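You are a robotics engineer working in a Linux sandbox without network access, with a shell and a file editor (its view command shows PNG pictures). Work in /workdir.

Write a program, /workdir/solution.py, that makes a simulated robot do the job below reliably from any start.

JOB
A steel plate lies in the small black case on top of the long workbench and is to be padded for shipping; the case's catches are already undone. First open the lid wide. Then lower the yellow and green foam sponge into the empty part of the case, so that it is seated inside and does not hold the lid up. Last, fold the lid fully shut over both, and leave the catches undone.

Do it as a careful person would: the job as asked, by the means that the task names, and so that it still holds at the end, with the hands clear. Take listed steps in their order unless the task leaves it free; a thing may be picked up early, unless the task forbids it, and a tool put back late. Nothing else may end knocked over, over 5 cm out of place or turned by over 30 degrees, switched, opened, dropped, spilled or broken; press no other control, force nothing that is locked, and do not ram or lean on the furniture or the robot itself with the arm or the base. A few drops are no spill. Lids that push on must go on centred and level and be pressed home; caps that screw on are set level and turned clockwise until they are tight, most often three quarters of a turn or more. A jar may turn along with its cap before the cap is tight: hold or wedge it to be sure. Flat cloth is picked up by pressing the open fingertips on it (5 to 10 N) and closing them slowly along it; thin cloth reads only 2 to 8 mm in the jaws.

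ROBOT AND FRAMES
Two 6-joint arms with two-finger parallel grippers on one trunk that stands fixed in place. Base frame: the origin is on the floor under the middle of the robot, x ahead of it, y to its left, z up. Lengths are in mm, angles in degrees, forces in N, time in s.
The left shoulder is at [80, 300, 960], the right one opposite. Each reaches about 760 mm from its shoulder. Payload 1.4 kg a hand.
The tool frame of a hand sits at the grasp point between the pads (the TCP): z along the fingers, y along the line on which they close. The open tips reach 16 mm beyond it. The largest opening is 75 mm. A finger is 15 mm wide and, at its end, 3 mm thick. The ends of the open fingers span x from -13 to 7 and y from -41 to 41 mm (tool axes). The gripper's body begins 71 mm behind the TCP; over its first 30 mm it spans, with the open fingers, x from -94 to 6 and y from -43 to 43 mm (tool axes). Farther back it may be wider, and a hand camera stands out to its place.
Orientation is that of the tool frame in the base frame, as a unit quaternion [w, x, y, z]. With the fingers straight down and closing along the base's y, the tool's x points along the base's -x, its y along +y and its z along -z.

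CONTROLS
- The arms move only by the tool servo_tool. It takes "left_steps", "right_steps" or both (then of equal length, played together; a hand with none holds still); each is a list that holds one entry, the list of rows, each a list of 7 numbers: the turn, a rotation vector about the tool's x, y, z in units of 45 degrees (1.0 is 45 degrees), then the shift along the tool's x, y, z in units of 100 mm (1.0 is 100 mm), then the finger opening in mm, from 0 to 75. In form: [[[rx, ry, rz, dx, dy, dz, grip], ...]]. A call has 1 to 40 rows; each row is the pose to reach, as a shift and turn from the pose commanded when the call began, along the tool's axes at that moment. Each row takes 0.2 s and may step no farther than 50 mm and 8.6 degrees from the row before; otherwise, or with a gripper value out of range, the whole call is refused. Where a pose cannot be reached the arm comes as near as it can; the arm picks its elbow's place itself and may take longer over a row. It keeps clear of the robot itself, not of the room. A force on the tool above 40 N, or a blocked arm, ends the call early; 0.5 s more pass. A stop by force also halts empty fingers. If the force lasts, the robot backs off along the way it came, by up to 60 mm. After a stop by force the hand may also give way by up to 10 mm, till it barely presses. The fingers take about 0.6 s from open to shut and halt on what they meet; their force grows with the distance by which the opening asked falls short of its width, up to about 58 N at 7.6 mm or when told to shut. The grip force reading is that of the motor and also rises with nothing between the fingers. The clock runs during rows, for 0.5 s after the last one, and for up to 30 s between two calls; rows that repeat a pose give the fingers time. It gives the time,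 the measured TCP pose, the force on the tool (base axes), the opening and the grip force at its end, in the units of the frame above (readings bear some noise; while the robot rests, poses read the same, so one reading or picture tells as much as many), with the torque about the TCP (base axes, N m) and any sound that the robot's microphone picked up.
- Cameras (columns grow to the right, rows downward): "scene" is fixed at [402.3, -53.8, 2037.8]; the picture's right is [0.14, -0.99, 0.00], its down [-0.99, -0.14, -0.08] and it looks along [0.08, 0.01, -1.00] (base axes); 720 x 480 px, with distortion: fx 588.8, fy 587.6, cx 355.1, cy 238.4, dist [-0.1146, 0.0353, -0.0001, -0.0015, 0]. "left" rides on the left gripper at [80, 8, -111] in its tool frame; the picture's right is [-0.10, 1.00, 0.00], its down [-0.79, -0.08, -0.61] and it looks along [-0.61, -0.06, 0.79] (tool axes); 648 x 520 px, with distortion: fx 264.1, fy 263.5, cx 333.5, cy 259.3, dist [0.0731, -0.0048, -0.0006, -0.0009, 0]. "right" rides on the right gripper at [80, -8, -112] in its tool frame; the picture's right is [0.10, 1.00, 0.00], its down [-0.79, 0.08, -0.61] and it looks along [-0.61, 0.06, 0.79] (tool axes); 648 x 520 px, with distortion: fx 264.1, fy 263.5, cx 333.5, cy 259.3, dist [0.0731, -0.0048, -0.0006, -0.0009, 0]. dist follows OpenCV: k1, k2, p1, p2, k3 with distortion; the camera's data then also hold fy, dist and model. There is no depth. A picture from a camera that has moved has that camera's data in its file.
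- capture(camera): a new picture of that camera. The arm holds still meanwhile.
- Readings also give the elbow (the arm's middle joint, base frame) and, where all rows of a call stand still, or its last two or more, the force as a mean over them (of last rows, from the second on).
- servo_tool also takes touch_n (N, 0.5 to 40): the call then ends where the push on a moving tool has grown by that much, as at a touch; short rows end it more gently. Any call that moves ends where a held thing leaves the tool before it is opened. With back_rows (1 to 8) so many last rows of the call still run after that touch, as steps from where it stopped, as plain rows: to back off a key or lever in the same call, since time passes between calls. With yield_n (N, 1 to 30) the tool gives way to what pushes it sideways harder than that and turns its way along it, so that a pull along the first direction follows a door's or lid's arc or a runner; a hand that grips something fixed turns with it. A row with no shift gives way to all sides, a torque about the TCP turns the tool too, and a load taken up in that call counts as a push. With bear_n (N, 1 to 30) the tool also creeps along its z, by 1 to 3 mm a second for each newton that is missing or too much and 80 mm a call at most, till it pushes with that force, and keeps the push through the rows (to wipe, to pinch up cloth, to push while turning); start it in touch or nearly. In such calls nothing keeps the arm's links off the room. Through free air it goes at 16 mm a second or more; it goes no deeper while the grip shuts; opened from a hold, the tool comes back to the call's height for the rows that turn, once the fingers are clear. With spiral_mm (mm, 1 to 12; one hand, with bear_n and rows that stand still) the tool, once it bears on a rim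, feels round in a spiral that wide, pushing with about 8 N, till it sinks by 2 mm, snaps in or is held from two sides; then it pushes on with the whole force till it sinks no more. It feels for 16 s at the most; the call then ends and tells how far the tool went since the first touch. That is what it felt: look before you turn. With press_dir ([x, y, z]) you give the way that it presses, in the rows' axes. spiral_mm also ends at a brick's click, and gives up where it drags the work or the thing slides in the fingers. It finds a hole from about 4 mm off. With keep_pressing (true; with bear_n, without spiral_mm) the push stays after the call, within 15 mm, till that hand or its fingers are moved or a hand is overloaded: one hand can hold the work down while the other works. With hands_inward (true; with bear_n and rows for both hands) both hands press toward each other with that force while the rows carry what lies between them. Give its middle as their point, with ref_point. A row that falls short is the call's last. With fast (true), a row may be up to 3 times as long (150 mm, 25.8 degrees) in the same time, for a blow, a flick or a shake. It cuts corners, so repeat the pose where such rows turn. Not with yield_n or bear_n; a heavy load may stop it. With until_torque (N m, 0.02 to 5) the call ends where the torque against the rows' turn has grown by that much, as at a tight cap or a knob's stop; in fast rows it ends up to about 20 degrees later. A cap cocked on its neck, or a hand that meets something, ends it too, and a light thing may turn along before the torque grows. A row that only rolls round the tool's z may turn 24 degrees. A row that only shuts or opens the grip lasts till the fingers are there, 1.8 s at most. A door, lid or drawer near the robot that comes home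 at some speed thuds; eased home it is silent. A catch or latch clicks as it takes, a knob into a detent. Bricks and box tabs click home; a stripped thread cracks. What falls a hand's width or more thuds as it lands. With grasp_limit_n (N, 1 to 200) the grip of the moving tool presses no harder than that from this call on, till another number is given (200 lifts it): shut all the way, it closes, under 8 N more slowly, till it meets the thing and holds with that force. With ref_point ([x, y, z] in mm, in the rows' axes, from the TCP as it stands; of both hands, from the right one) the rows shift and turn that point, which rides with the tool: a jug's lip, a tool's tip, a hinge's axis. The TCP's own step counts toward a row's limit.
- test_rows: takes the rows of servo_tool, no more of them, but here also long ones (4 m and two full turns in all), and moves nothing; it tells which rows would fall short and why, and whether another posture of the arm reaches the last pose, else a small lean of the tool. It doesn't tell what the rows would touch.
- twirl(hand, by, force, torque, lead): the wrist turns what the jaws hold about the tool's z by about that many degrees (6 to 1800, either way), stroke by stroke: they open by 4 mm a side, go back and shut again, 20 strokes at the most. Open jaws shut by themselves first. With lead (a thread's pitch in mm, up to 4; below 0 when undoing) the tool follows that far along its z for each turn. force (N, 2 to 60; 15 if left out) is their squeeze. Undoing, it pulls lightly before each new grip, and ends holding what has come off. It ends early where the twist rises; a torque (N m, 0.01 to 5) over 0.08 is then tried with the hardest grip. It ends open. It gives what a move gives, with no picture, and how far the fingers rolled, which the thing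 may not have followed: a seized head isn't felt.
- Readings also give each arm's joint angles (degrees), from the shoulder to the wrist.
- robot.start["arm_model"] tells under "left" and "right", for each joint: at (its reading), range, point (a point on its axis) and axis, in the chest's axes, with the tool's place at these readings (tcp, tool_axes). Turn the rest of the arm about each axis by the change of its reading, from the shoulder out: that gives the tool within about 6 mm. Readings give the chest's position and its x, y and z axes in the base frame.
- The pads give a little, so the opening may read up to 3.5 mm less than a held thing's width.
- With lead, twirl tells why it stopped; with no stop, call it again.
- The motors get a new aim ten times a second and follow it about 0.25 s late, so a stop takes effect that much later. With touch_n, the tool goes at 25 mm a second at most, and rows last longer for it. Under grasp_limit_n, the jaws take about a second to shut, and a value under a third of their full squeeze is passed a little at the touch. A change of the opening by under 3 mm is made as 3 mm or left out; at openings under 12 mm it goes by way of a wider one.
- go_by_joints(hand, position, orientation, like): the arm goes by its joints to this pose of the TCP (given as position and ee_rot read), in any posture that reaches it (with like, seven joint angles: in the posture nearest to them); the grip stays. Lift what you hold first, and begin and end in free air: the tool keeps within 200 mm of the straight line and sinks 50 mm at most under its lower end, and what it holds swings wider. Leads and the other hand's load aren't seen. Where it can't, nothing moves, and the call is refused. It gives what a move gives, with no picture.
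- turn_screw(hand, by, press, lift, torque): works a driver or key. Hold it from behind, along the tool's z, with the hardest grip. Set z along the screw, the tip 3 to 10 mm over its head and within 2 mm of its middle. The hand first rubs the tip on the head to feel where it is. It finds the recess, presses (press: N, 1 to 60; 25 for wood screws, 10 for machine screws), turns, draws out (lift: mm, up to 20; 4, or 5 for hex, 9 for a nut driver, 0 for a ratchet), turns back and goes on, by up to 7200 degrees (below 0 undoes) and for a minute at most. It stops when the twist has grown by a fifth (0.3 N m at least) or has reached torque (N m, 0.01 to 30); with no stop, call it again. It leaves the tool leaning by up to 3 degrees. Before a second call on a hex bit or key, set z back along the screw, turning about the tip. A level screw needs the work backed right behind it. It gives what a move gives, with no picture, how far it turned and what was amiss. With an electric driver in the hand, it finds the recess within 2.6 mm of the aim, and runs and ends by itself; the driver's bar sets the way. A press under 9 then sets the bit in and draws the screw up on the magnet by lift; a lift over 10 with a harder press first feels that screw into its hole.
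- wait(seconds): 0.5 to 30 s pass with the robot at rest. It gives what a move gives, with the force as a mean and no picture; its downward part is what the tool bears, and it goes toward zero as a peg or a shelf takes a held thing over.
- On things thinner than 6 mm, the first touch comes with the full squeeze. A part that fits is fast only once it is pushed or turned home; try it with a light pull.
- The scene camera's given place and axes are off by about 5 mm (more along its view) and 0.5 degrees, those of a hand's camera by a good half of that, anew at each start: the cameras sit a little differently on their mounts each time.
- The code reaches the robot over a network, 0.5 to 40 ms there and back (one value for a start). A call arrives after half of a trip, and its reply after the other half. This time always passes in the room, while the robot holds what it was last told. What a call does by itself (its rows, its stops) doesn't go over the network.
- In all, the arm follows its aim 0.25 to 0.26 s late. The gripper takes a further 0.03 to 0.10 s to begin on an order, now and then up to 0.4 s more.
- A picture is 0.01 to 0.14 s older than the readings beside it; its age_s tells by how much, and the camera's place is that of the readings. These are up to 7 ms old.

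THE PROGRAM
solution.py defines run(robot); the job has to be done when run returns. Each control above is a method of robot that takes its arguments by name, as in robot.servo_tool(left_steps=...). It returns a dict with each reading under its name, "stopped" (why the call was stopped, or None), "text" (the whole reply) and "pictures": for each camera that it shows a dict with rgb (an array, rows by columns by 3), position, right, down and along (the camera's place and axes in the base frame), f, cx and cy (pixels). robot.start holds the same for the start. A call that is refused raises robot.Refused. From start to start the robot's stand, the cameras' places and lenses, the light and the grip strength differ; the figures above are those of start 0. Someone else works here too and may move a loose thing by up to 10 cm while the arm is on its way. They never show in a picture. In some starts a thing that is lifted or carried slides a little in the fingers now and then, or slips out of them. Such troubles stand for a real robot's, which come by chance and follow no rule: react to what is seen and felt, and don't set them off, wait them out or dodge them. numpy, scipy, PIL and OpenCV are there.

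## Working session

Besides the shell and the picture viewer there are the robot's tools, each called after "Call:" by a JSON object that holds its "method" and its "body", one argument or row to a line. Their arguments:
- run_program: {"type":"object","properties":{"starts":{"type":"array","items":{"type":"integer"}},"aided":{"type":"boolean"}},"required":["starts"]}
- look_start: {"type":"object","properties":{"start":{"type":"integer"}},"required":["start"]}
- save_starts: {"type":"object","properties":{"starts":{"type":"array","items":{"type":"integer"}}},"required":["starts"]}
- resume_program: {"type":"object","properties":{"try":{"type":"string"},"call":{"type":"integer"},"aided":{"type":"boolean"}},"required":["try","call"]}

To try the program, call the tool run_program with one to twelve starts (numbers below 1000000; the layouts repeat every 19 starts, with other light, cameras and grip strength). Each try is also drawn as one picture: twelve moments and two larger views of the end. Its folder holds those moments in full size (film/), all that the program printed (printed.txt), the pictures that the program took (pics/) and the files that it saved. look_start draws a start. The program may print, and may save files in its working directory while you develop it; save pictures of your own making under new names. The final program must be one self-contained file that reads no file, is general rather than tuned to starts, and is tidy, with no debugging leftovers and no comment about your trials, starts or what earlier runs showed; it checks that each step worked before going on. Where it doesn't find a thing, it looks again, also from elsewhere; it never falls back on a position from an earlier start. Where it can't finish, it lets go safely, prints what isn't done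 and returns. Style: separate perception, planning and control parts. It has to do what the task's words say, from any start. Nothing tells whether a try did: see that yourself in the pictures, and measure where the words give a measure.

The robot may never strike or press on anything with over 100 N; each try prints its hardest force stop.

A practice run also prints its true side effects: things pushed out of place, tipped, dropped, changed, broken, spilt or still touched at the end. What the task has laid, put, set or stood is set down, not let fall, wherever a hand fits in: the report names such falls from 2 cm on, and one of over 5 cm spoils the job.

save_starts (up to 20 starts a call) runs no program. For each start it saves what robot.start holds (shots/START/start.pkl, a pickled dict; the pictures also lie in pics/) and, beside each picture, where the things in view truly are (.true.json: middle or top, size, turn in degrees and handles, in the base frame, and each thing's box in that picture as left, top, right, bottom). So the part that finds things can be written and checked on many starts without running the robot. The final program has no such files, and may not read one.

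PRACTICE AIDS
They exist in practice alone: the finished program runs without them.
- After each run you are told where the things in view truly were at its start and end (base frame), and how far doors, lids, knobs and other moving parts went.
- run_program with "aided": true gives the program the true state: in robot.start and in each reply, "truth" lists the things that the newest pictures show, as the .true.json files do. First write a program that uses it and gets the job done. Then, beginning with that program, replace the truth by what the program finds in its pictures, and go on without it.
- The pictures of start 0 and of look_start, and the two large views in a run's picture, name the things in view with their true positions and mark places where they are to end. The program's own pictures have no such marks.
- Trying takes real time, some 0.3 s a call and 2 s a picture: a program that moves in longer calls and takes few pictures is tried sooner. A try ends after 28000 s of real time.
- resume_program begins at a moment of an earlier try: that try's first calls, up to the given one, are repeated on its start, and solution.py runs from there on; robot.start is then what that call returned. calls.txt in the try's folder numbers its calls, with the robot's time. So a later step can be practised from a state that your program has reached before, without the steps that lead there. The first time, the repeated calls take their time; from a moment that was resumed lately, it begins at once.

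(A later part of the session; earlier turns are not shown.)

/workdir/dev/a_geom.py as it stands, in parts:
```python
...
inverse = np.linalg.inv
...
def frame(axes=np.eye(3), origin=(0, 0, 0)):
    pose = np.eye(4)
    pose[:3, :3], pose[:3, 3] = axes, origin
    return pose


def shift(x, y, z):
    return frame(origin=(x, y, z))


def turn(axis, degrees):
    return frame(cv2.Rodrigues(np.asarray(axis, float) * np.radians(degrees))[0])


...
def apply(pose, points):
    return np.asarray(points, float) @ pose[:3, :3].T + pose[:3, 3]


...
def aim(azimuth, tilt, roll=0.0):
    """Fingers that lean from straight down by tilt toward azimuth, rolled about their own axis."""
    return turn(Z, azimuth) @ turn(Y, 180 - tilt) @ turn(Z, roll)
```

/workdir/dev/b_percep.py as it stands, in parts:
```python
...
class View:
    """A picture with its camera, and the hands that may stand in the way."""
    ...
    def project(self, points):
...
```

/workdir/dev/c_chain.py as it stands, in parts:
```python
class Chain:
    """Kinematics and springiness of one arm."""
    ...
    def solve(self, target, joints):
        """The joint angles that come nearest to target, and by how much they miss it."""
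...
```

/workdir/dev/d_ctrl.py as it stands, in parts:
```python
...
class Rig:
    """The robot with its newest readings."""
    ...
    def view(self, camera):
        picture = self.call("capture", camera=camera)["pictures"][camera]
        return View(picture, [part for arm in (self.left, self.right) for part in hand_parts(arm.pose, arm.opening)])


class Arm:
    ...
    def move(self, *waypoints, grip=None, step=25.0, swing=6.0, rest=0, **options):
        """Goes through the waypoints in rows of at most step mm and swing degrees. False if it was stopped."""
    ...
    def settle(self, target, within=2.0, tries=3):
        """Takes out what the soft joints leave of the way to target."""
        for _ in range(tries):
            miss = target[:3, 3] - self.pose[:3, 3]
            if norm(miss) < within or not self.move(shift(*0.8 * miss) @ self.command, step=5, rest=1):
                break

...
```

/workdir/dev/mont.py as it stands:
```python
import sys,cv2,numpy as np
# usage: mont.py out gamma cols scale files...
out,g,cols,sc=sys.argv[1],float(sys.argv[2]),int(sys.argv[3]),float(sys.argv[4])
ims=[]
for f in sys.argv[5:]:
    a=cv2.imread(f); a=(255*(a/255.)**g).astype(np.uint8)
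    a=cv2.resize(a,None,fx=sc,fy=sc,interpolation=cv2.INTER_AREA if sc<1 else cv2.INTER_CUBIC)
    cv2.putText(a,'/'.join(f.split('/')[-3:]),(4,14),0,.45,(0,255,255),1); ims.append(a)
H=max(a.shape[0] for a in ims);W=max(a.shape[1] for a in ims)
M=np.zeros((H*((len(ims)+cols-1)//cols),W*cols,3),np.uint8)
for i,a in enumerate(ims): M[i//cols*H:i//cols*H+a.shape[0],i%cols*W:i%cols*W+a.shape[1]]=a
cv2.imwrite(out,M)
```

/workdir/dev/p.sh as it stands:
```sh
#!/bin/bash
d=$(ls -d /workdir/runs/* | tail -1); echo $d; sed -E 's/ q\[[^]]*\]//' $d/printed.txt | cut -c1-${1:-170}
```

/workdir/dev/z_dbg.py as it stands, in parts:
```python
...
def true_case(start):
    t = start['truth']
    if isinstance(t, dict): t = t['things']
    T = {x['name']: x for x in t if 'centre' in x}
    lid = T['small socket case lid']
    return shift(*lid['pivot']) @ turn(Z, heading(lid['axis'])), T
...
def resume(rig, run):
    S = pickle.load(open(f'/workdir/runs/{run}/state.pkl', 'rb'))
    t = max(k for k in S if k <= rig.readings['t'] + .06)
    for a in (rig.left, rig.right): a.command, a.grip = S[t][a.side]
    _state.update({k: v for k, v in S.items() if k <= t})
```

Call:
{"method": "run_program", "body": {
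  "starts": [0],
  "aided": true
}}

```text
start 0: the program ran to its end; ended at 49 s after 38 calls; force stops 0; side effects: none; picture: runs/012_start0/film.png
truly, at the start (base frame, mm): small socket case lid middle [580.0, -70.0, 969.0], turned to -0.0 degrees (shut 0.0, open 105.0); sponge middle [470.0, 140.0, 936.0]; oily rag middle [518.0, 280.0, 924.0], its own corners [[613.0, 382.0, 923.0], [417.0, 376.0, 925.0], [422.0, 179.0, 924.0], [619.0, 182.0, 923.0]], 100% lying open; small socket case right catch middle [428.0, 4.0, 953.0], turned to 80.0 degrees (shut 0.0, open 80.0); bench mat middle [492.0, -601.0, 920.0], its own corners [[624.0, -347.0, 923.0], [376.0, -347.0, 903.0], [377.0, -847.0, 892.0], [617.0, -848.0, 923.0]], 96% lying open; small socket case middle [571.0, -53.0, 939.0], turned -152.0 degrees; small socket case left catch middle [603.0, 97.0, 953.0], turned to 80.0 degrees (shut 0.0, open 80.0); steel plate middle [641.0, -38.0, 931.0], turned -62.0 degrees; nailer case left catch middle [546.0, -181.0, 540.0], turned to -0.0 degrees (shut 0.0, open 80.0); nailer case right catch middle [546.0, -459.0, 540.0], turned to -0.0 degrees (shut 0.0, open 80.0)
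truly, at the end (base frame, mm): small socket case lid middle [651.0, -203.0, 1061.0], turned to 105.0 degrees (shut 0.0, open 105.0); sponge middle [470.0, 140.0, 936.0]; small socket case top [580.0, -71.0, 925.0], turned -152.0 degrees; small socket case left catch middle [603.0, 96.0, 953.0], turned to 80.0 degrees (shut 0.0, open 80.0); small socket case right catch middle [429.0, 3.0, 953.0], turned to 80.0 degrees (shut 0.0, open 80.0); small socket case middle [571.0, -54.0, 939.0], turned -152.0 degrees; steel plate middle [641.0, -38.0, 931.0], turned -62.0 degrees; oily rag middle [518.0, 280.0, 924.0], its own corners [[613.0, 382.0, 923.0], [417.0, 376.0, 925.0], [422.0, 179.0, 924.0], [619.0, 182.0, 923.0]], 100% lying open; paper cut list middle [760.0, 310.0, 920.0], its own corners [[837.0, 469.0, 920.0], [625.0, 424.0, 920.0], [683.0, 151.0, 920.0], [895.0, 196.0, 920.0]], 100% lying open; bench mat middle [492.0, -601.0, 920.0], its own corners [[624.0, -347.0, 923.0], [376.0, -347.0, 903.0], [377.0, -847.0, 892.0], [617.0, -848.0, 923.0]], 96% lying open; tile spacers box middle [744.0, -604.0, 970.0], turned -94.0 degrees; car wash bottle middle [945.0, -277.0, 1027.0], turned -67.0 degrees; brake fluid bottle middle [934.0, -406.0, 1027.0], turned -85.0 degrees; degreaser spray can middle [938.0, 45.0, 1020.0], turned -19.0 degrees; fuel stabilizer bottle middle [941.0, -149.0, 1027.0], turned -111.0 degrees; marking spray can middle [939.0, 129.0, 1020.0], turned -155.0 degrees
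truly, parts that move: small socket case lid turns from 0 (shut) to 105 (open) degrees: -0 at the start, -0 to 105 on the way, 105 at the end; small socket case right catch turns from 0 (shut) to 80 (open) degrees: 80 at the start, 80 to 80 on the way, 80 at the end; small socket case left catch turns from 0 (shut) to 80 (open) degrees: 80 at the start, 80 to 80 on the way, 80 at the end; nailer case left catch turns from 0 (shut) to 80 (open) degrees: -0 at the start, -0 to -0 on the way, -0 at the end; nailer case right catch turns from 0 (shut) to 80 (open) degrees: -0 at the start, -0 to -0 on the way, -0 at the end
39],-152
    tip [  0.2 227.2  -9.8] felt [ 0.  -0.5  0.1]
off [ 2.6 -1.2 -2.9]
#13 t21.0 l [531.9  22.4 988.8] err[ -3.6  16.1 -13.9] 4.6 g50.4/2.7 lid=-0 sp=[470, 140, 936],None case=[571, -53, 939],-152
    tip [  1.9 224.8  -8.6] felt [-0.1 -6.5 -0.6]
#14 t23.7 l [532.9  23.  998.9] err[ -3.6  17.8 -28.7] 6.7 g50.4/2.0 lid=-0 sp=[470, 140, 936],None case=[571, -53, 939],-152
    tip [  2.8 224.5   1.5] felt [-0.2 -6.2  1.2]
#15 t27.3 l [ 541.4    3.4 1066.9] err[ 1.5  5.5 -6.6] 1.3 g50.2/0.6 lid=19.8 sp=[470, 140, 936],None case=[571, -54, 939],-152
    tip [  1.1 198.5  68.7] felt [-0.6 -1.2  0.2]
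ang 19.1074566955851
  look right [-0.1  0.  -0.6] [-0.3 -0.  -0.2] 19.6 1.0
#17 t28.9 r [ 394.4 -103.8 1033.4] err[-1.5 -1.  -3.3] 0.6 g55.0/0.1 lid=19.8 sp=[470, 140, 936],None case=[571, -54, 939],-152
#18 t29.9 r [ 395.6 -103.1 1036. ] err[-1.5 -1.1 -3.4] 0.6 g55.0/0.1 lid=19.8 sp=[470, 140, 936],None case=[571, -54, 939],-152
  look right [1.3 2.3 0.3] [-0.2 -0.2 -0.5] 20.0 0.96
#20 t31.7 r [ 435.1  -82.  1035.4] err[-2.6 -1.1 -3.5] 0.8 g55.0/0.1 lid=19.9 sp=[470, 140, 936],None case=[571, -54, 939],-152
#21 t32.6 r [ 438.1  -81.9 1041.1] err[-1.7 -1.9 -0.5] 0.2 g55.0/0.1 lid=19.9 sp=[470, 140, 936],None case=[571, -54, 939],-152
#22 t33.6 r [ 438.7  -80.7 1038.3] err[-0.8 -1.5 -1.5] 0.5 g55.0/0.1 lid=19.9 sp=[470, 140, 936],None case=[571, -54, 939],-152
#24 t34.5 r [ 438.9  -80.6 1038.1] err[-0.6 -1.4 -1.7] 0.5 g32.0/0.0 lid=19.9 sp=[470, 140, 936],None case=[571, -54, 939],-152
#25 t37.2 l [ 499.8   78.9 1061.3] err[ 2.3 -2.8 -3.6] 0.5 g50.0/0.0 lid=18.5 sp=[470, 140, 936],None case=[571, -54, 939],-152
#27 t39.8 r [ 456.2 -121.2 1090.7] err[ -3.1   5.2 -10.6] 2.2 g32.2/0.7 lid=41.2 sp=[470, 140, 936],None case=[571, -54, 939],-152
    in lid [-131.5  181.3    1. ] felt [-1.4 -0.1  1.3]
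#29 t42.9 r [ 494.9 -203.  1134.6] err[-3.2  2.4 -5.1] 0.8 g32.0/0.7 lid=74 sp=[470, 140, 936],None case=[571, -54, 939],-152
    in lid [-132.7  180.8    8.1] felt [-1.4  0.5  0.4]
#31 t45.0 r [ 525.3 -260.1 1135.9] err[-1.6  2.9 -2.2] 0.6 g32.0/0.1 lid=95.4 sp=[470, 140, 936],None case=[571, -54, 939],-152
    in lid [-131.1  182.4    9.7] felt [-2.5  1.  -0. ]
#33 t46.4 r [ 538.  -286.3 1128.2] err[-2.9  4.4 -0.8] 0.5 g32.2/0.3 lid=105 sp=[470, 140, 936],None case=[571, -54, 939],-152
    in lid [-131.5  182.7    8. ] felt [-2.4  0.8  0. ]
#35 t48.6 r [ 537.8 -284.8 1128.4] err[-3.1  5.9 -0.6] 0.7 g55.0/0.1 lid=105 sp=[470, 140, 936],None case=[571, -54, 939],-152
```

```bash
cd /workdir; dev/p.sh | head -22; ls runs/012_start0/pics | grep png | tr '\n' ' '; python3 dev/mont.py /tmp/a.png 0.7 3 0.8 $(ls runs/012_start0/pics/*.png | tail -9)
```

```text
/workdir/runs/012_start0
#1 t1.6 l [ 306.6  299.6 1009.7] err[-0.3 -0.8 -0.3] 0.3 g75.0/0.0 lid=-0 sp=[470, 140, 936],None case=[571, -53, 939],-152
#2 t3.3 r [ 308.5 -299.4 1007.9] err[ 1.5 -0.4 -2.1] 0.4 g75.0/0.0 lid=-0 sp=[470, 140, 936],None case=[571, -53, 939],-152
#3 t9.0 r [ 374.4 -105.1 1014.8] err[ 3.6 -0.7  5.9] 0.4 g55.0/0.0 lid=-0 sp=[470, 140, 936],None case=[571, -53, 939],-152
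  look right [-1.  -1.7  5.2] [ 3.1  0.5 -0.8] 0.0 0.9
#5 t13.1 l [ 517.8   39.3 1026.2] err[-1.4  1.5  8.5] 0.8 g50.0/0.1 lid=-0 sp=[470, 140, 936],None case=[571, -53, 939],-152
  look left [ 1.8 -1.8  9.8] [-2.3 -0.3  0.3] 0.0 0.96
#7 t14.5 l [525.   30.5 995.8] err[0.5 2.5 6. ] 0.9 g50.0/0.1 lid=-0 sp=[470, 140, 936],None case=[571, -53, 939],-152
#8 t15.6 l [524.8  27.8 992.5] err[0.6 1.9 7.5] 0.7 g50.0/0.2 lid=-0 sp=[470, 140, 936],None case=[571, -53, 939],-152
#9 t16.5 l [524.2  27.6 990.8] err[0.2 1.6 7.9] 0.7 g50.0/0.2 lid=-0 sp=[470, 140, 936],None case=[571, -53, 939],-152
  look left [ 3.9 -3.4 -0.5] [ 0.  -0.1  1. ] -0.0 0.87
#11 t17.6 l [524.2  24.3 983.5] err[-3.5  1.3  1.8] 0.3 g50.0/0.0 lid=-0 sp=[470, 140, 936],None case=[571, -53, 939],-152
#12 t18.7 l [529.1  23.9 987.5] err[-2.4  1.4  1.1] 0.4 g50.0/0.4 lid=-0 sp=[470, 140, 936],None case=[571, -53, 939],-152
    tip [  0.2 227.2  -9.8] felt [ 0.  -0.5  0.1]
off [ 2.6 -1.2 -2.9]
#13 t21.0 l [531.9  22.4 988.8] err[ -3.6  16.1 -13.9] 4.6 g50.4/2.7 lid=-0 sp=[470, 140, 936],None case=[571, -53, 939],-152
    tip [  1.9 224.8  -8.6] felt [-0.1 -6.5 -0.6]
#14 t23.7 l [532.9  23.  998.9] err[ -3.6  17.8 -28.7] 6.7 g50.4/2.0 lid=-0 sp=[470, 140, 936],None case=[571, -53, 939],-152
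    tip [  2.8 224.5   1.5] felt [-0.2 -6.2  1.2]
#15 t27.3 l [ 541.4    3.4 1066.9] err[ 1.5  5.5 -6.6] 1.3 g50.2/0.6 lid=19.8 sp=[470, 140, 936],None case=[571, -54, 939],-152
    tip [  1.1 198.5  68.7] felt [-0.6 -1.2  0.2]
ang 19.1074566955851
000_left.png 000_right.png 000_scene.png 005_right.png 007_left.png 012_left.png 020_right.png 023_right.png 028_right.png 031_left.png 034_right.png 036_right.png 039_right.png 041_right.png 043_right.png 044_left.png 045_scene.png 
```

View /tmp/a.png

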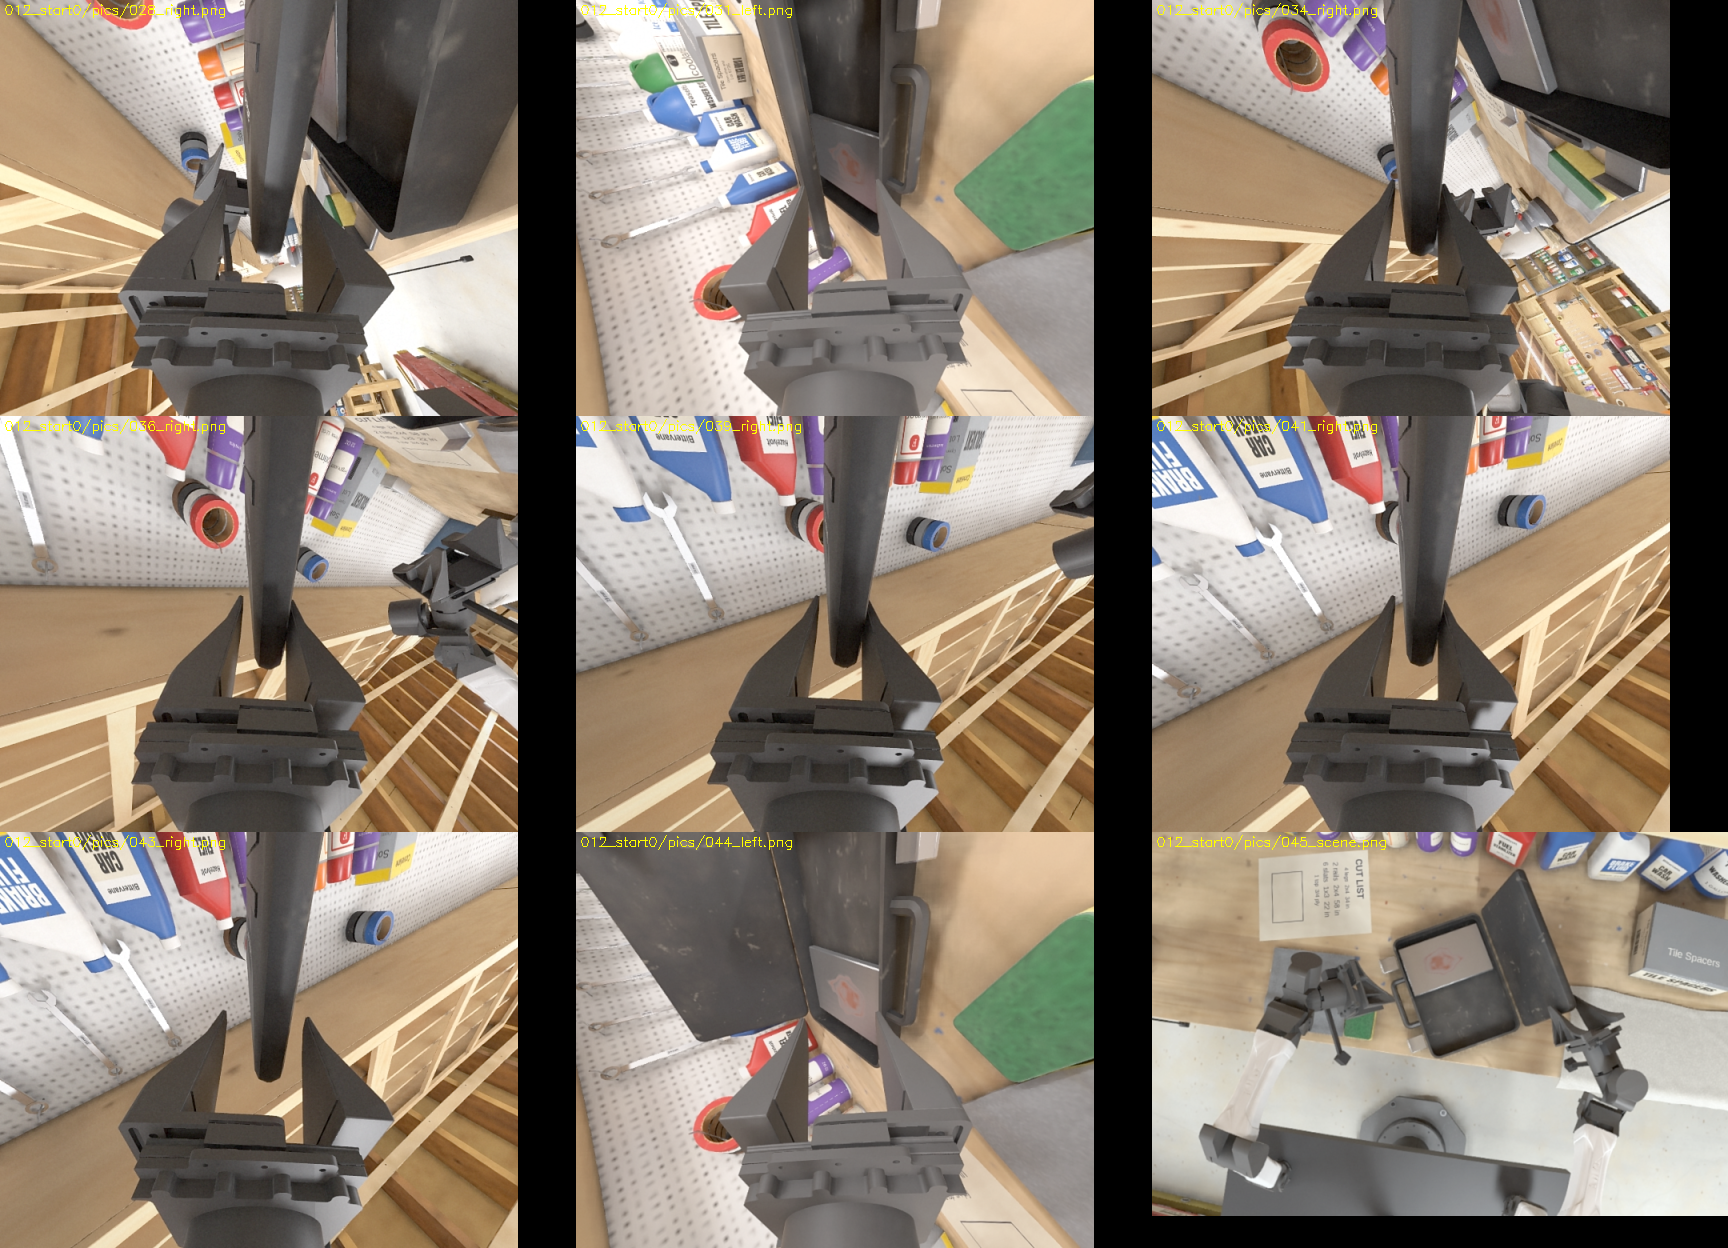

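```bash
cd /workdir/dev; cat > e11.py <<'EOF'

def run(robot):
    rig = Rig(robot); L, R = rig.left, rig.right
    resume(rig, '012_start0')
    T0, tr = true_case(robot.start)
    G = shift(468, 140, 949) @ aim(0, 38)
    L.move(shift(0, 0, 110) @ G, grip=75)
    rig.view('left'); rig.view('scene')
    L.move(shift(0, 0, 55) @ G, step=10); L.settle(shift(0, 0, 55) @ G)
    rig.view('left')
    P = T0 @ shift(-70, 140, 50) @ aim(-90, 38)
    L.move(P, step=15)
    rig.view('left'); rig.view('scene')
    L.move(shift(0, 0, 55) @ G, step=15); L.settle(shift(0, 0, 55) @ G)
    rig.view('left')
EOF
./mk.sh a_geom.py b_shapes.py b_percep.py c_chain.py d_ctrl.py z_dbg.py e11.py; tail -5 ../runs/012_start0/calls.txt
```

```text
34 46.4 s capture
35 48.6 s servo_tool
36 48.6 s capture
37 48.6 s capture
38 48.6 s capture
```

Call:
{"method": "resume_program", "body": {
  "try": "012_start0",
  "call": 38,
  "aided": true
}}

```text
start 0: the program ran to its end; ended at 67 s after 16 calls; force stops 0; side effects: none; picture: runs/013_start0/film.png
truly, at the start (base frame, mm): small socket case lid middle [580.0, -70.0, 969.0], turned to -0.0 degrees (shut 0.0, open 105.0); sponge middle [470.0, 140.0, 936.0]; oily rag middle [518.0, 280.0, 924.0], its own corners [[613.0, 382.0, 923.0], [417.0, 376.0, 925.0], [422.0, 179.0, 924.0], [619.0, 182.0, 923.0]], 100% lying open; small socket case right catch middle [428.0, 4.0, 953.0], turned to 80.0 degrees (shut 0.0, open 80.0); bench mat middle [492.0, -601.0, 920.0], its own corners [[624.0, -347.0, 923.0], [376.0, -347.0, 903.0], [377.0, -847.0, 892.0], [617.0, -848.0, 923.0]], 96% lying open; small socket case middle [571.0, -53.0, 939.0], turned -152.0 degrees; small socket case left catch middle [603.0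, 97.0, 953.0], turned to 80.0 degrees (shut 0.0, open 80.0); steel plate middle [641.0, -38.0, 931.0], turned -62.0 degrees; nailer case left catch middle [546.0, -181.0, 540.0], turned to -0.0 degrees (shut 0.0, open 80.0); nailer case right catch middle [546.0, -459.0, 540.0], turned to -0.0 degrees (shut 0.0, open 80.0)
truly, at the end (base frame, mm): small socket case lid middle [651.0, -203.0, 1061.0], turned to 105.0 degrees (shut 0.0, open 105.0); sponge middle [470.0, 140.0, 936.0]; small socket case top [580.0, -71.0, 925.0], turned -152.0 degrees; small socket case left catch middle [603.0, 96.0, 953.0], turned to 80.0 degrees (shut 0.0, open 80.0); small socket case right catch middle [429.0, 3.0, 953.0], turned to 80.0 degrees (shut 0.0, open 80.0); oily rag middle [518.0, 280.0, 924.0], its own corners [[613.0, 382.0, 923.0], [417.0, 376.0, 925.0], [422.0, 179.0, 924.0], [619.0, 182.0, 923.0]], 100% lying open; small socket case middle [571.0, -54.0, 939.0], turned -152.0 degrees; steel plate middle [641.0, -38.0, 931.0], turned -62.0 degrees; paper cut list middle [760.0, 310.0, 920.0], its own corners [[837.0, 469.0, 920.0], [625.0, 424.0, 920.0], [683.0, 151.0, 920.0], [895.0, 196.0, 920.0]], 100% lying open; bench mat middle [492.0, -601.0, 920.0], its own corners [[624.0, -347.0, 923.0], [376.0, -347.0, 903.0], [377.0, -847.0, 892.0], [617.0, -848.0, 923.0]], 96% lying open; tile spacers box middle [744.0, -604.0, 970.0], turned -94.0 degrees; car wash bottle middle [945.0, -277.0, 1027.0], turned -67.0 degrees; brake fluid bottle middle [934.0, -406.0, 1027.0], turned -85.0 degrees; fuel stabilizer bottle middle [941.0, -149.0, 1027.0], turned -111.0 degrees
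truly, parts that move: small socket case lid turns from 0 (shut) to 105 (open) degrees: -0 at the start, -0 to 105 on the way, 105 at the end; small socket case right catch turns from 0 (shut) to 80 (open) degrees: 80 at the start, 80 to 80 on the way, 80 at the end; small socket case left catch turns from 0 (shut) to 80 (open) degrees: 80 at the start, 80 to 80 on the way, 80 at the end; nailer case left catch turns from 0 (shut) to 80 (open) degrees: -0 at the start, -0 to -0 on the way, -0 at the end; nailer case right catch turns from 0 (shut) to 80 (open) degrees: -0 at the start, -0 to -0 on the way, -0 at the end
#1 t51.4 l [ 467.8  139.3 1054.7] err[-0.2 -0.7 -4.3] 0.7 g75.0/0.0 lid=105 sp=[470, 140, 936],None case=[571, -54, 939],-152
#4 t53.2 l [ 469.   140.  1000.6] err[ 1.   0.  -3.4] 0.7 g75.0/0.0 lid=105 sp=[470, 140, 936],None case=[571, -54, 939],-152
#5 t54.1 l [ 468.6  139.5 1001. ] err[ 1.4 -0.5 -5.7] 0.5 g75.0/0.1 lid=105 sp=[470, 140, 936],None case=[571, -54, 939],-152
#6 t55.0 l [ 467.3  139.7 1001.5] err[ 0.6 -0.7 -7.6] 0.6 g75.0/0.2 lid=105 sp=[470, 140, 936],None case=[571, -54, 939],-152
#7 t56.0 l [ 467.4  139.7 1004.2] err[ 0.1 -0.9 -6.9] 0.6 g75.0/0.0 lid=105 sp=[470, 140, 936],None case=[571, -54, 939],-152
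REACH left hand out of reach, approached as far as the arm can row 15 (row 15: the arm can't take that pose from this posture; short by 16.0 mm and 4.0 degrees)
#9 t59.5 l [ 503.4  -63.5 1015.5] err[-0.9 14.   7.5] 5.4 g75.0/0.0 lid=105 sp=[470, 140, 936],None case=[571, -54, 939],-152
#12 t63.1 l [ 450.5  147.4 1002.1] err[-17.5   7.4  -1.9] 3.5 g75.0/0.1 lid=105 sp=[470, 140, 936],None case=[571, -54, 939],-152
#13 t64.6 l [ 460.7  145.9 1005.6] err[-21.3  11.8   0.1] 3.9 g75.0/0.2 lid=105 sp=[470, 140, 936],None case=[571, -54, 939],-152
#14 t65.7 l [ 467.6  142.2 1004.6] err[-20.2  12.8   0.4] 3.8 g75.0/0.2 lid=105 sp=[470, 140, 936],None case=[571, -54, 939],-152
#15 t66.6 l [ 467.6  141.3 1004.4] err[-20.6  13.7   0.6] 3.8 g75.0/0.1 lid=105 sp=[470, 140, 936],None case=[571, -54, 939],-152
```

```bash
cd /workdir; python3 dev/mont.py /tmp/a.png 0.9 3 0.9 $(ls runs/013_start0/pics/*.png | tail -6)
```

```text
(no output)
```

View /tmp/a.png

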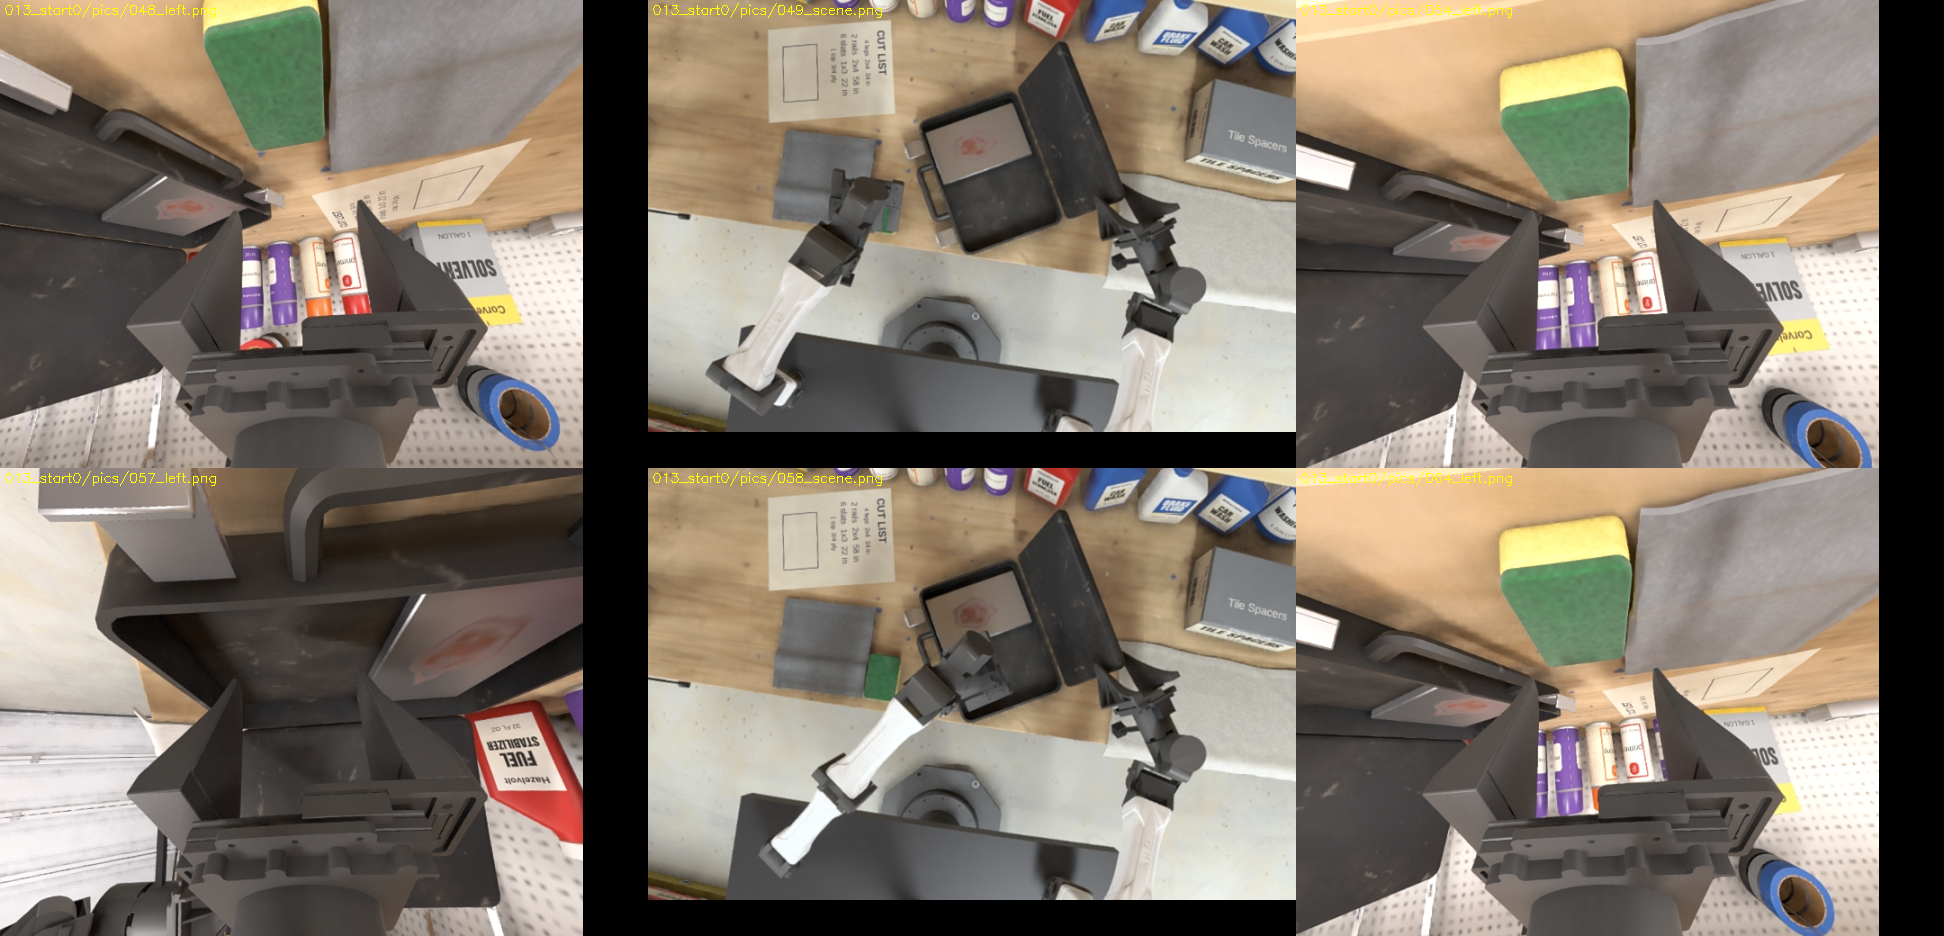

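```bash
cd /workdir/dev; cat > t5.py <<'EOF'
for f in ('a_geom.py','b_shapes.py','c_chain.py'): exec(open(f).read())
import pickle
np.set_printoptions(precision=1, suppress=True, linewidth=170)
st=pickle.load(open('../shots/0/start.pkl','rb'))
ch={h:Chain(st['arm_model'][h],shift(0,0,960)) for h in ('left','right')}
def marg(h,P):
    c=ch[h]; q,e=c.solve(P,np.array([20 if h=='left' else -20,40,80,30,90,0.])); q,e=c.solve(P,q)
    return -e if e>.5 else min((q-c.limits[:,0]).min(),(c.limits[:,1]-q).min()), q
stands={1:((632,-167),(470,140)),2:((632,-217),(470,90)),3:((582,-117),(420,190))}
for k,(O,S) in stands.items():
    T=shift(*O,958)@turn(Z,28)
    print('stand',k)
    for h in ('left','right'):
        print(' pick',h,[(t,round(min(marg(h,shift(S[0]-2,S[1],z)@aim(0,t))[0] for z in (949,1000)))) for t in (0,10,20,30,35,40,45,50,55)])
    for (u,v) in ((-55,160),(-70,150),(-70,110)):
      for az in (-90,-75,-60):
        print(' place L',u,v,az,[(t,round(min(marg('left',T@shift(u,v,z)@aim(az,t))[0] for z in (-4,40)))) for t in (20,30,35,40,45,50,55)])
    print(' place R',[(t,round(min(marg('right',T@shift(-70,130,z)@aim(0,t))[0] for z in (-4,40)))) for t in (0,10,20,30,35,40,45,50,55)])
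print(marg('left',shift(632,-167,958)@turn(Z,28)@shift(-70,150,40)@aim(-75,45)))
EOF
python3 t5.py
```

```text
stand 1
 pick left [(0, -99), (10, -11), (20, 18), (30, 34), (35, 42), (40, 50), (45, 58), (50, 60), (55, 55)]
 pick right [(0, -109), (10, -90), (20, -90), (30, -67), (35, -51), (40, -39), (45, -29), (50, -15), (55, -1)]
 place L -55 160 -90 [(20, -59), (30, -27), (35, -10), (40, 30), (45, 43), (50, 54), (55, 64)]
 place L -55 160 -75 [(20, -57), (30, -21), (35, -3), (40, 37), (45, 49), (50, 60), (55, 70)]
 place L -55 160 -60 [(20, -57), (30, -21), (35, -2), (40, 37), (45, 50), (50, 61), (55, 71)]
 place L -70 150 -90 [(20, -62), (30, -28), (35, -11), (40, 29), (45, 43), (50, 55), (55, 65)]
 place L -70 150 -75 [(20, -59), (30, -24), (35, -5), (40, 36), (45, 49), (50, 60), (55, 70)]
 place L -70 150 -60 [(20, -60), (30, -24), (35, -5), (40, 36), (45, 49), (50, 60), (55, 70)]
 place L -70 110 -90 [(20, -90), (30, -56), (35, -39), (40, -21), (45, -3), (50, 41), (55, 55)]
 place L -70 110 -75 [(20, -88), (30, -52), (35, -34), (40, -15), (45, 27), (50, 48), (55, 61)]
 place L -70 110 -60 [(20, -88), (30, -52), (35, -34), (40, -16), (45, 25), (50, 47), (55, 60)]
 place R [(0, -72), (10, -61), (20, -2), (30, 30), (35, 40), (40, 50), (45, 59), (50, 68), (55, 66)]
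stand 2
 pick left [(0, -97), (10, -52), (20, 13), (30, 30), (35, 38), (40, 46), (45, 54), (50, 62), (55, 60)]
 pick right [(0, -88), (10, -69), (20, -55), (30, -37), (35, -22), (40, -10), (45, 23), (50, 36), (55, 47)]
 place L -55 160 -90 [(20, -83), (30, -49), (35, -32), (40, -14), (45, 27), (50, 47), (55, 60)]
 place L -55 160 -75 [(20, -82), (30, -45), (35, -27), (40, -8), (45, 37), (50, 53), (55, 65)]
 place L -55 160 -60 [(20, -82), (30, -46), (35, -28), (40, -9), (45, 35), (50, 52), (55, 64)]
 place L -70 150 -90 [(20, -87), (30, -52), (35, -35), (40, -16), (45, 21), (50, 45), (55, 58)]
 place L -70 150 -75 [(20, -85), (30, -49), (35, -30), (40, -11), (45, 33), (50, 51), (55, 63)]
 place L -70 150 -60 [(20, -85), (30, -50), (35, -31), (40, -12), (45, 29), (50, 49), (55, 61)]
 place L -70 110 -90 [(20, -116), (30, -81), (35, -63), (40, -46), (45, -27), (50, -11), (55, 33)]
 place L -70 110 -75 [(20, -114), (30, -78), (35, -59), (40, -41), (45, -21), (50, -4), (55, 41)]
 place L -70 110 -60 [(20, -115), (30, -79), (35, -61), (40, -43), (45, -23), (50, -7), (55, 37)]
 place R [(0, -77), (10, -38), (20, 11), (30, 33), (35, 42), (40, 51), (45, 60), (50, 68), (55, 62)]
stand 3
 pick left [(0, -18), (10, 11), (20, 25), (30, 39), (35, 45), (40, 52), (45, 51), (50, 45), (55, 40)]
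 pick right [(0, -108), (10, -105), (20, -88), (30, -74), (35, -67), (40, -52), (45, -44), (50, -33), (55, -20)]
 place L -55 160 -90 [(20, -7), (30, 25), (35, 35), (40, 44), (45, 53), (50, 62), (55, 63)]
 place L -55 160 -75 [(20, -5), (30, 29), (35, 39), (40, 49), (45, 58), (50, 67), (55, 68)]
 place L -55 160 -60 [(20, -4), (30, 30), (35, 40), (40, 50), (45, 59), (50, 68), (55, 67)]
 place L -70 150 -90 [(20, -9), (30, 25), (35, 35), (40, 45), (45, 54), (50, 63), (55, 65)]
 place L -70 150 -75 [(20, -6), (30, 29), (35, 39), (40, 49), (45, 58), (50, 67), (55, 68)]
 place L -70 150 -60 [(20, -6), (30, 29), (35, 39), (40, 49), (45, 58), (50, 67), (55, 68)]
 place L -70 110 -90 [(20, -33), (30, -2), (35, 28), (40, 40), (45, 50), (50, 60), (55, 67)]
 place L -70 110 -75 [(20, -33), (30, 16), (35, 32), (40, 44), (45, 54), (50, 64), (55, 74)]
 place L -70 110 -60 [(20, -33), (30, 15), (35, 32), (40, 44), (45, 54), (50, 64), (55, 74)]
 place R [(0, -94), (10, -46), (20, 11), (30, 33), (35, 42), (40, 51), (45, 60), (50, 68), (55, 62)]
(np.float64(48.83556514286465), array([38.6, 38.8, 57.4, 39.2, 84.1, -5.9]))
```

```bash
cd /workdir/dev; cat > t6.py <<'EOF'
for f in ('a_geom.py','b_shapes.py','b_percep.py'): exec(open(f).read())
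import pickle
np.set_printoptions(precision=1, suppress=True, linewidth=170)
def hp(s,h):
    w,x,y,z=s[h+'_ee_rot']; return frame(Rotation.from_quat([x,y,z,w]).as_matrix(),s[h+'_position'])
ims=[]
for n in (0,1,2,3,4,5):
    s=pickle.load(open(f'../shots/{n}/start.pkl','rb'))
    h='left'; v=View(s['pictures'][h],[]); T=hp(s,h)
    print(n,apply(inverse(T),v.eye),v.focal,v.centre,v.distortion*100,s[h+'_grip_width'])
    sc=2.2; x0,y0=170,170
    im=cv2.resize((255*(v.rgb[y0:y0+220,x0:x0+300,::-1]/255.)**.7).astype(np.uint8),None,fx=sc,fy=sc,interpolation=cv2.INTER_CUBIC)
    for sd in (-1,1):
        for p in ([7,37.5*sd,16],[7,40.5*sd,16],[-8,37.5*sd,16],[7,37.5*sd,-20],[7,37.5*sd,-50]):
            q=(v.project(apply(T,p))-[x0,y0]+.5)*sc; cv2.circle(im,tuple(q.astype(int)),2,(0,0,255),-1)
    ims.append(im)
cv2.imwrite('/tmp/a.png',np.vstack([np.hstack(ims[:3]),np.hstack(ims[3:])]))
EOF
python3 t6.py
```

```text
0 [  79.8    7.1 -111.8] [264.1 263.5] [333.5 259.3] [ 7.3 -0.5 -0.1 -0.1  0. ] 75.0
1 [  80.9    7.9 -111.9] [264.1 263.5] [333.5 259.3] [ 7.3 -0.5 -0.1 -0.1  0. ] 75.1
2 [  80.5    7.9 -111.8] [264.1 263.5] [333.5 259.3] [ 7.3 -0.5 -0.1 -0.1  0. ] 75.1
3 [  80.2    8.3 -111.9] [264.1 263.5] [333.5 259.3] [ 7.3 -0.5 -0.1 -0.1  0. ] 75.0
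4 [  79.8    7.1 -111.7] [264.1 263.5] [333.5 259.3] [ 7.3 -0.5 -0.1 -0.1  0. ] 75.1
5 [  80.4    7.2 -112. ] [264.1 263.5] [333.5 259.3] [ 7.3 -0.5 -0.1 -0.1  0. ] 75.0
```

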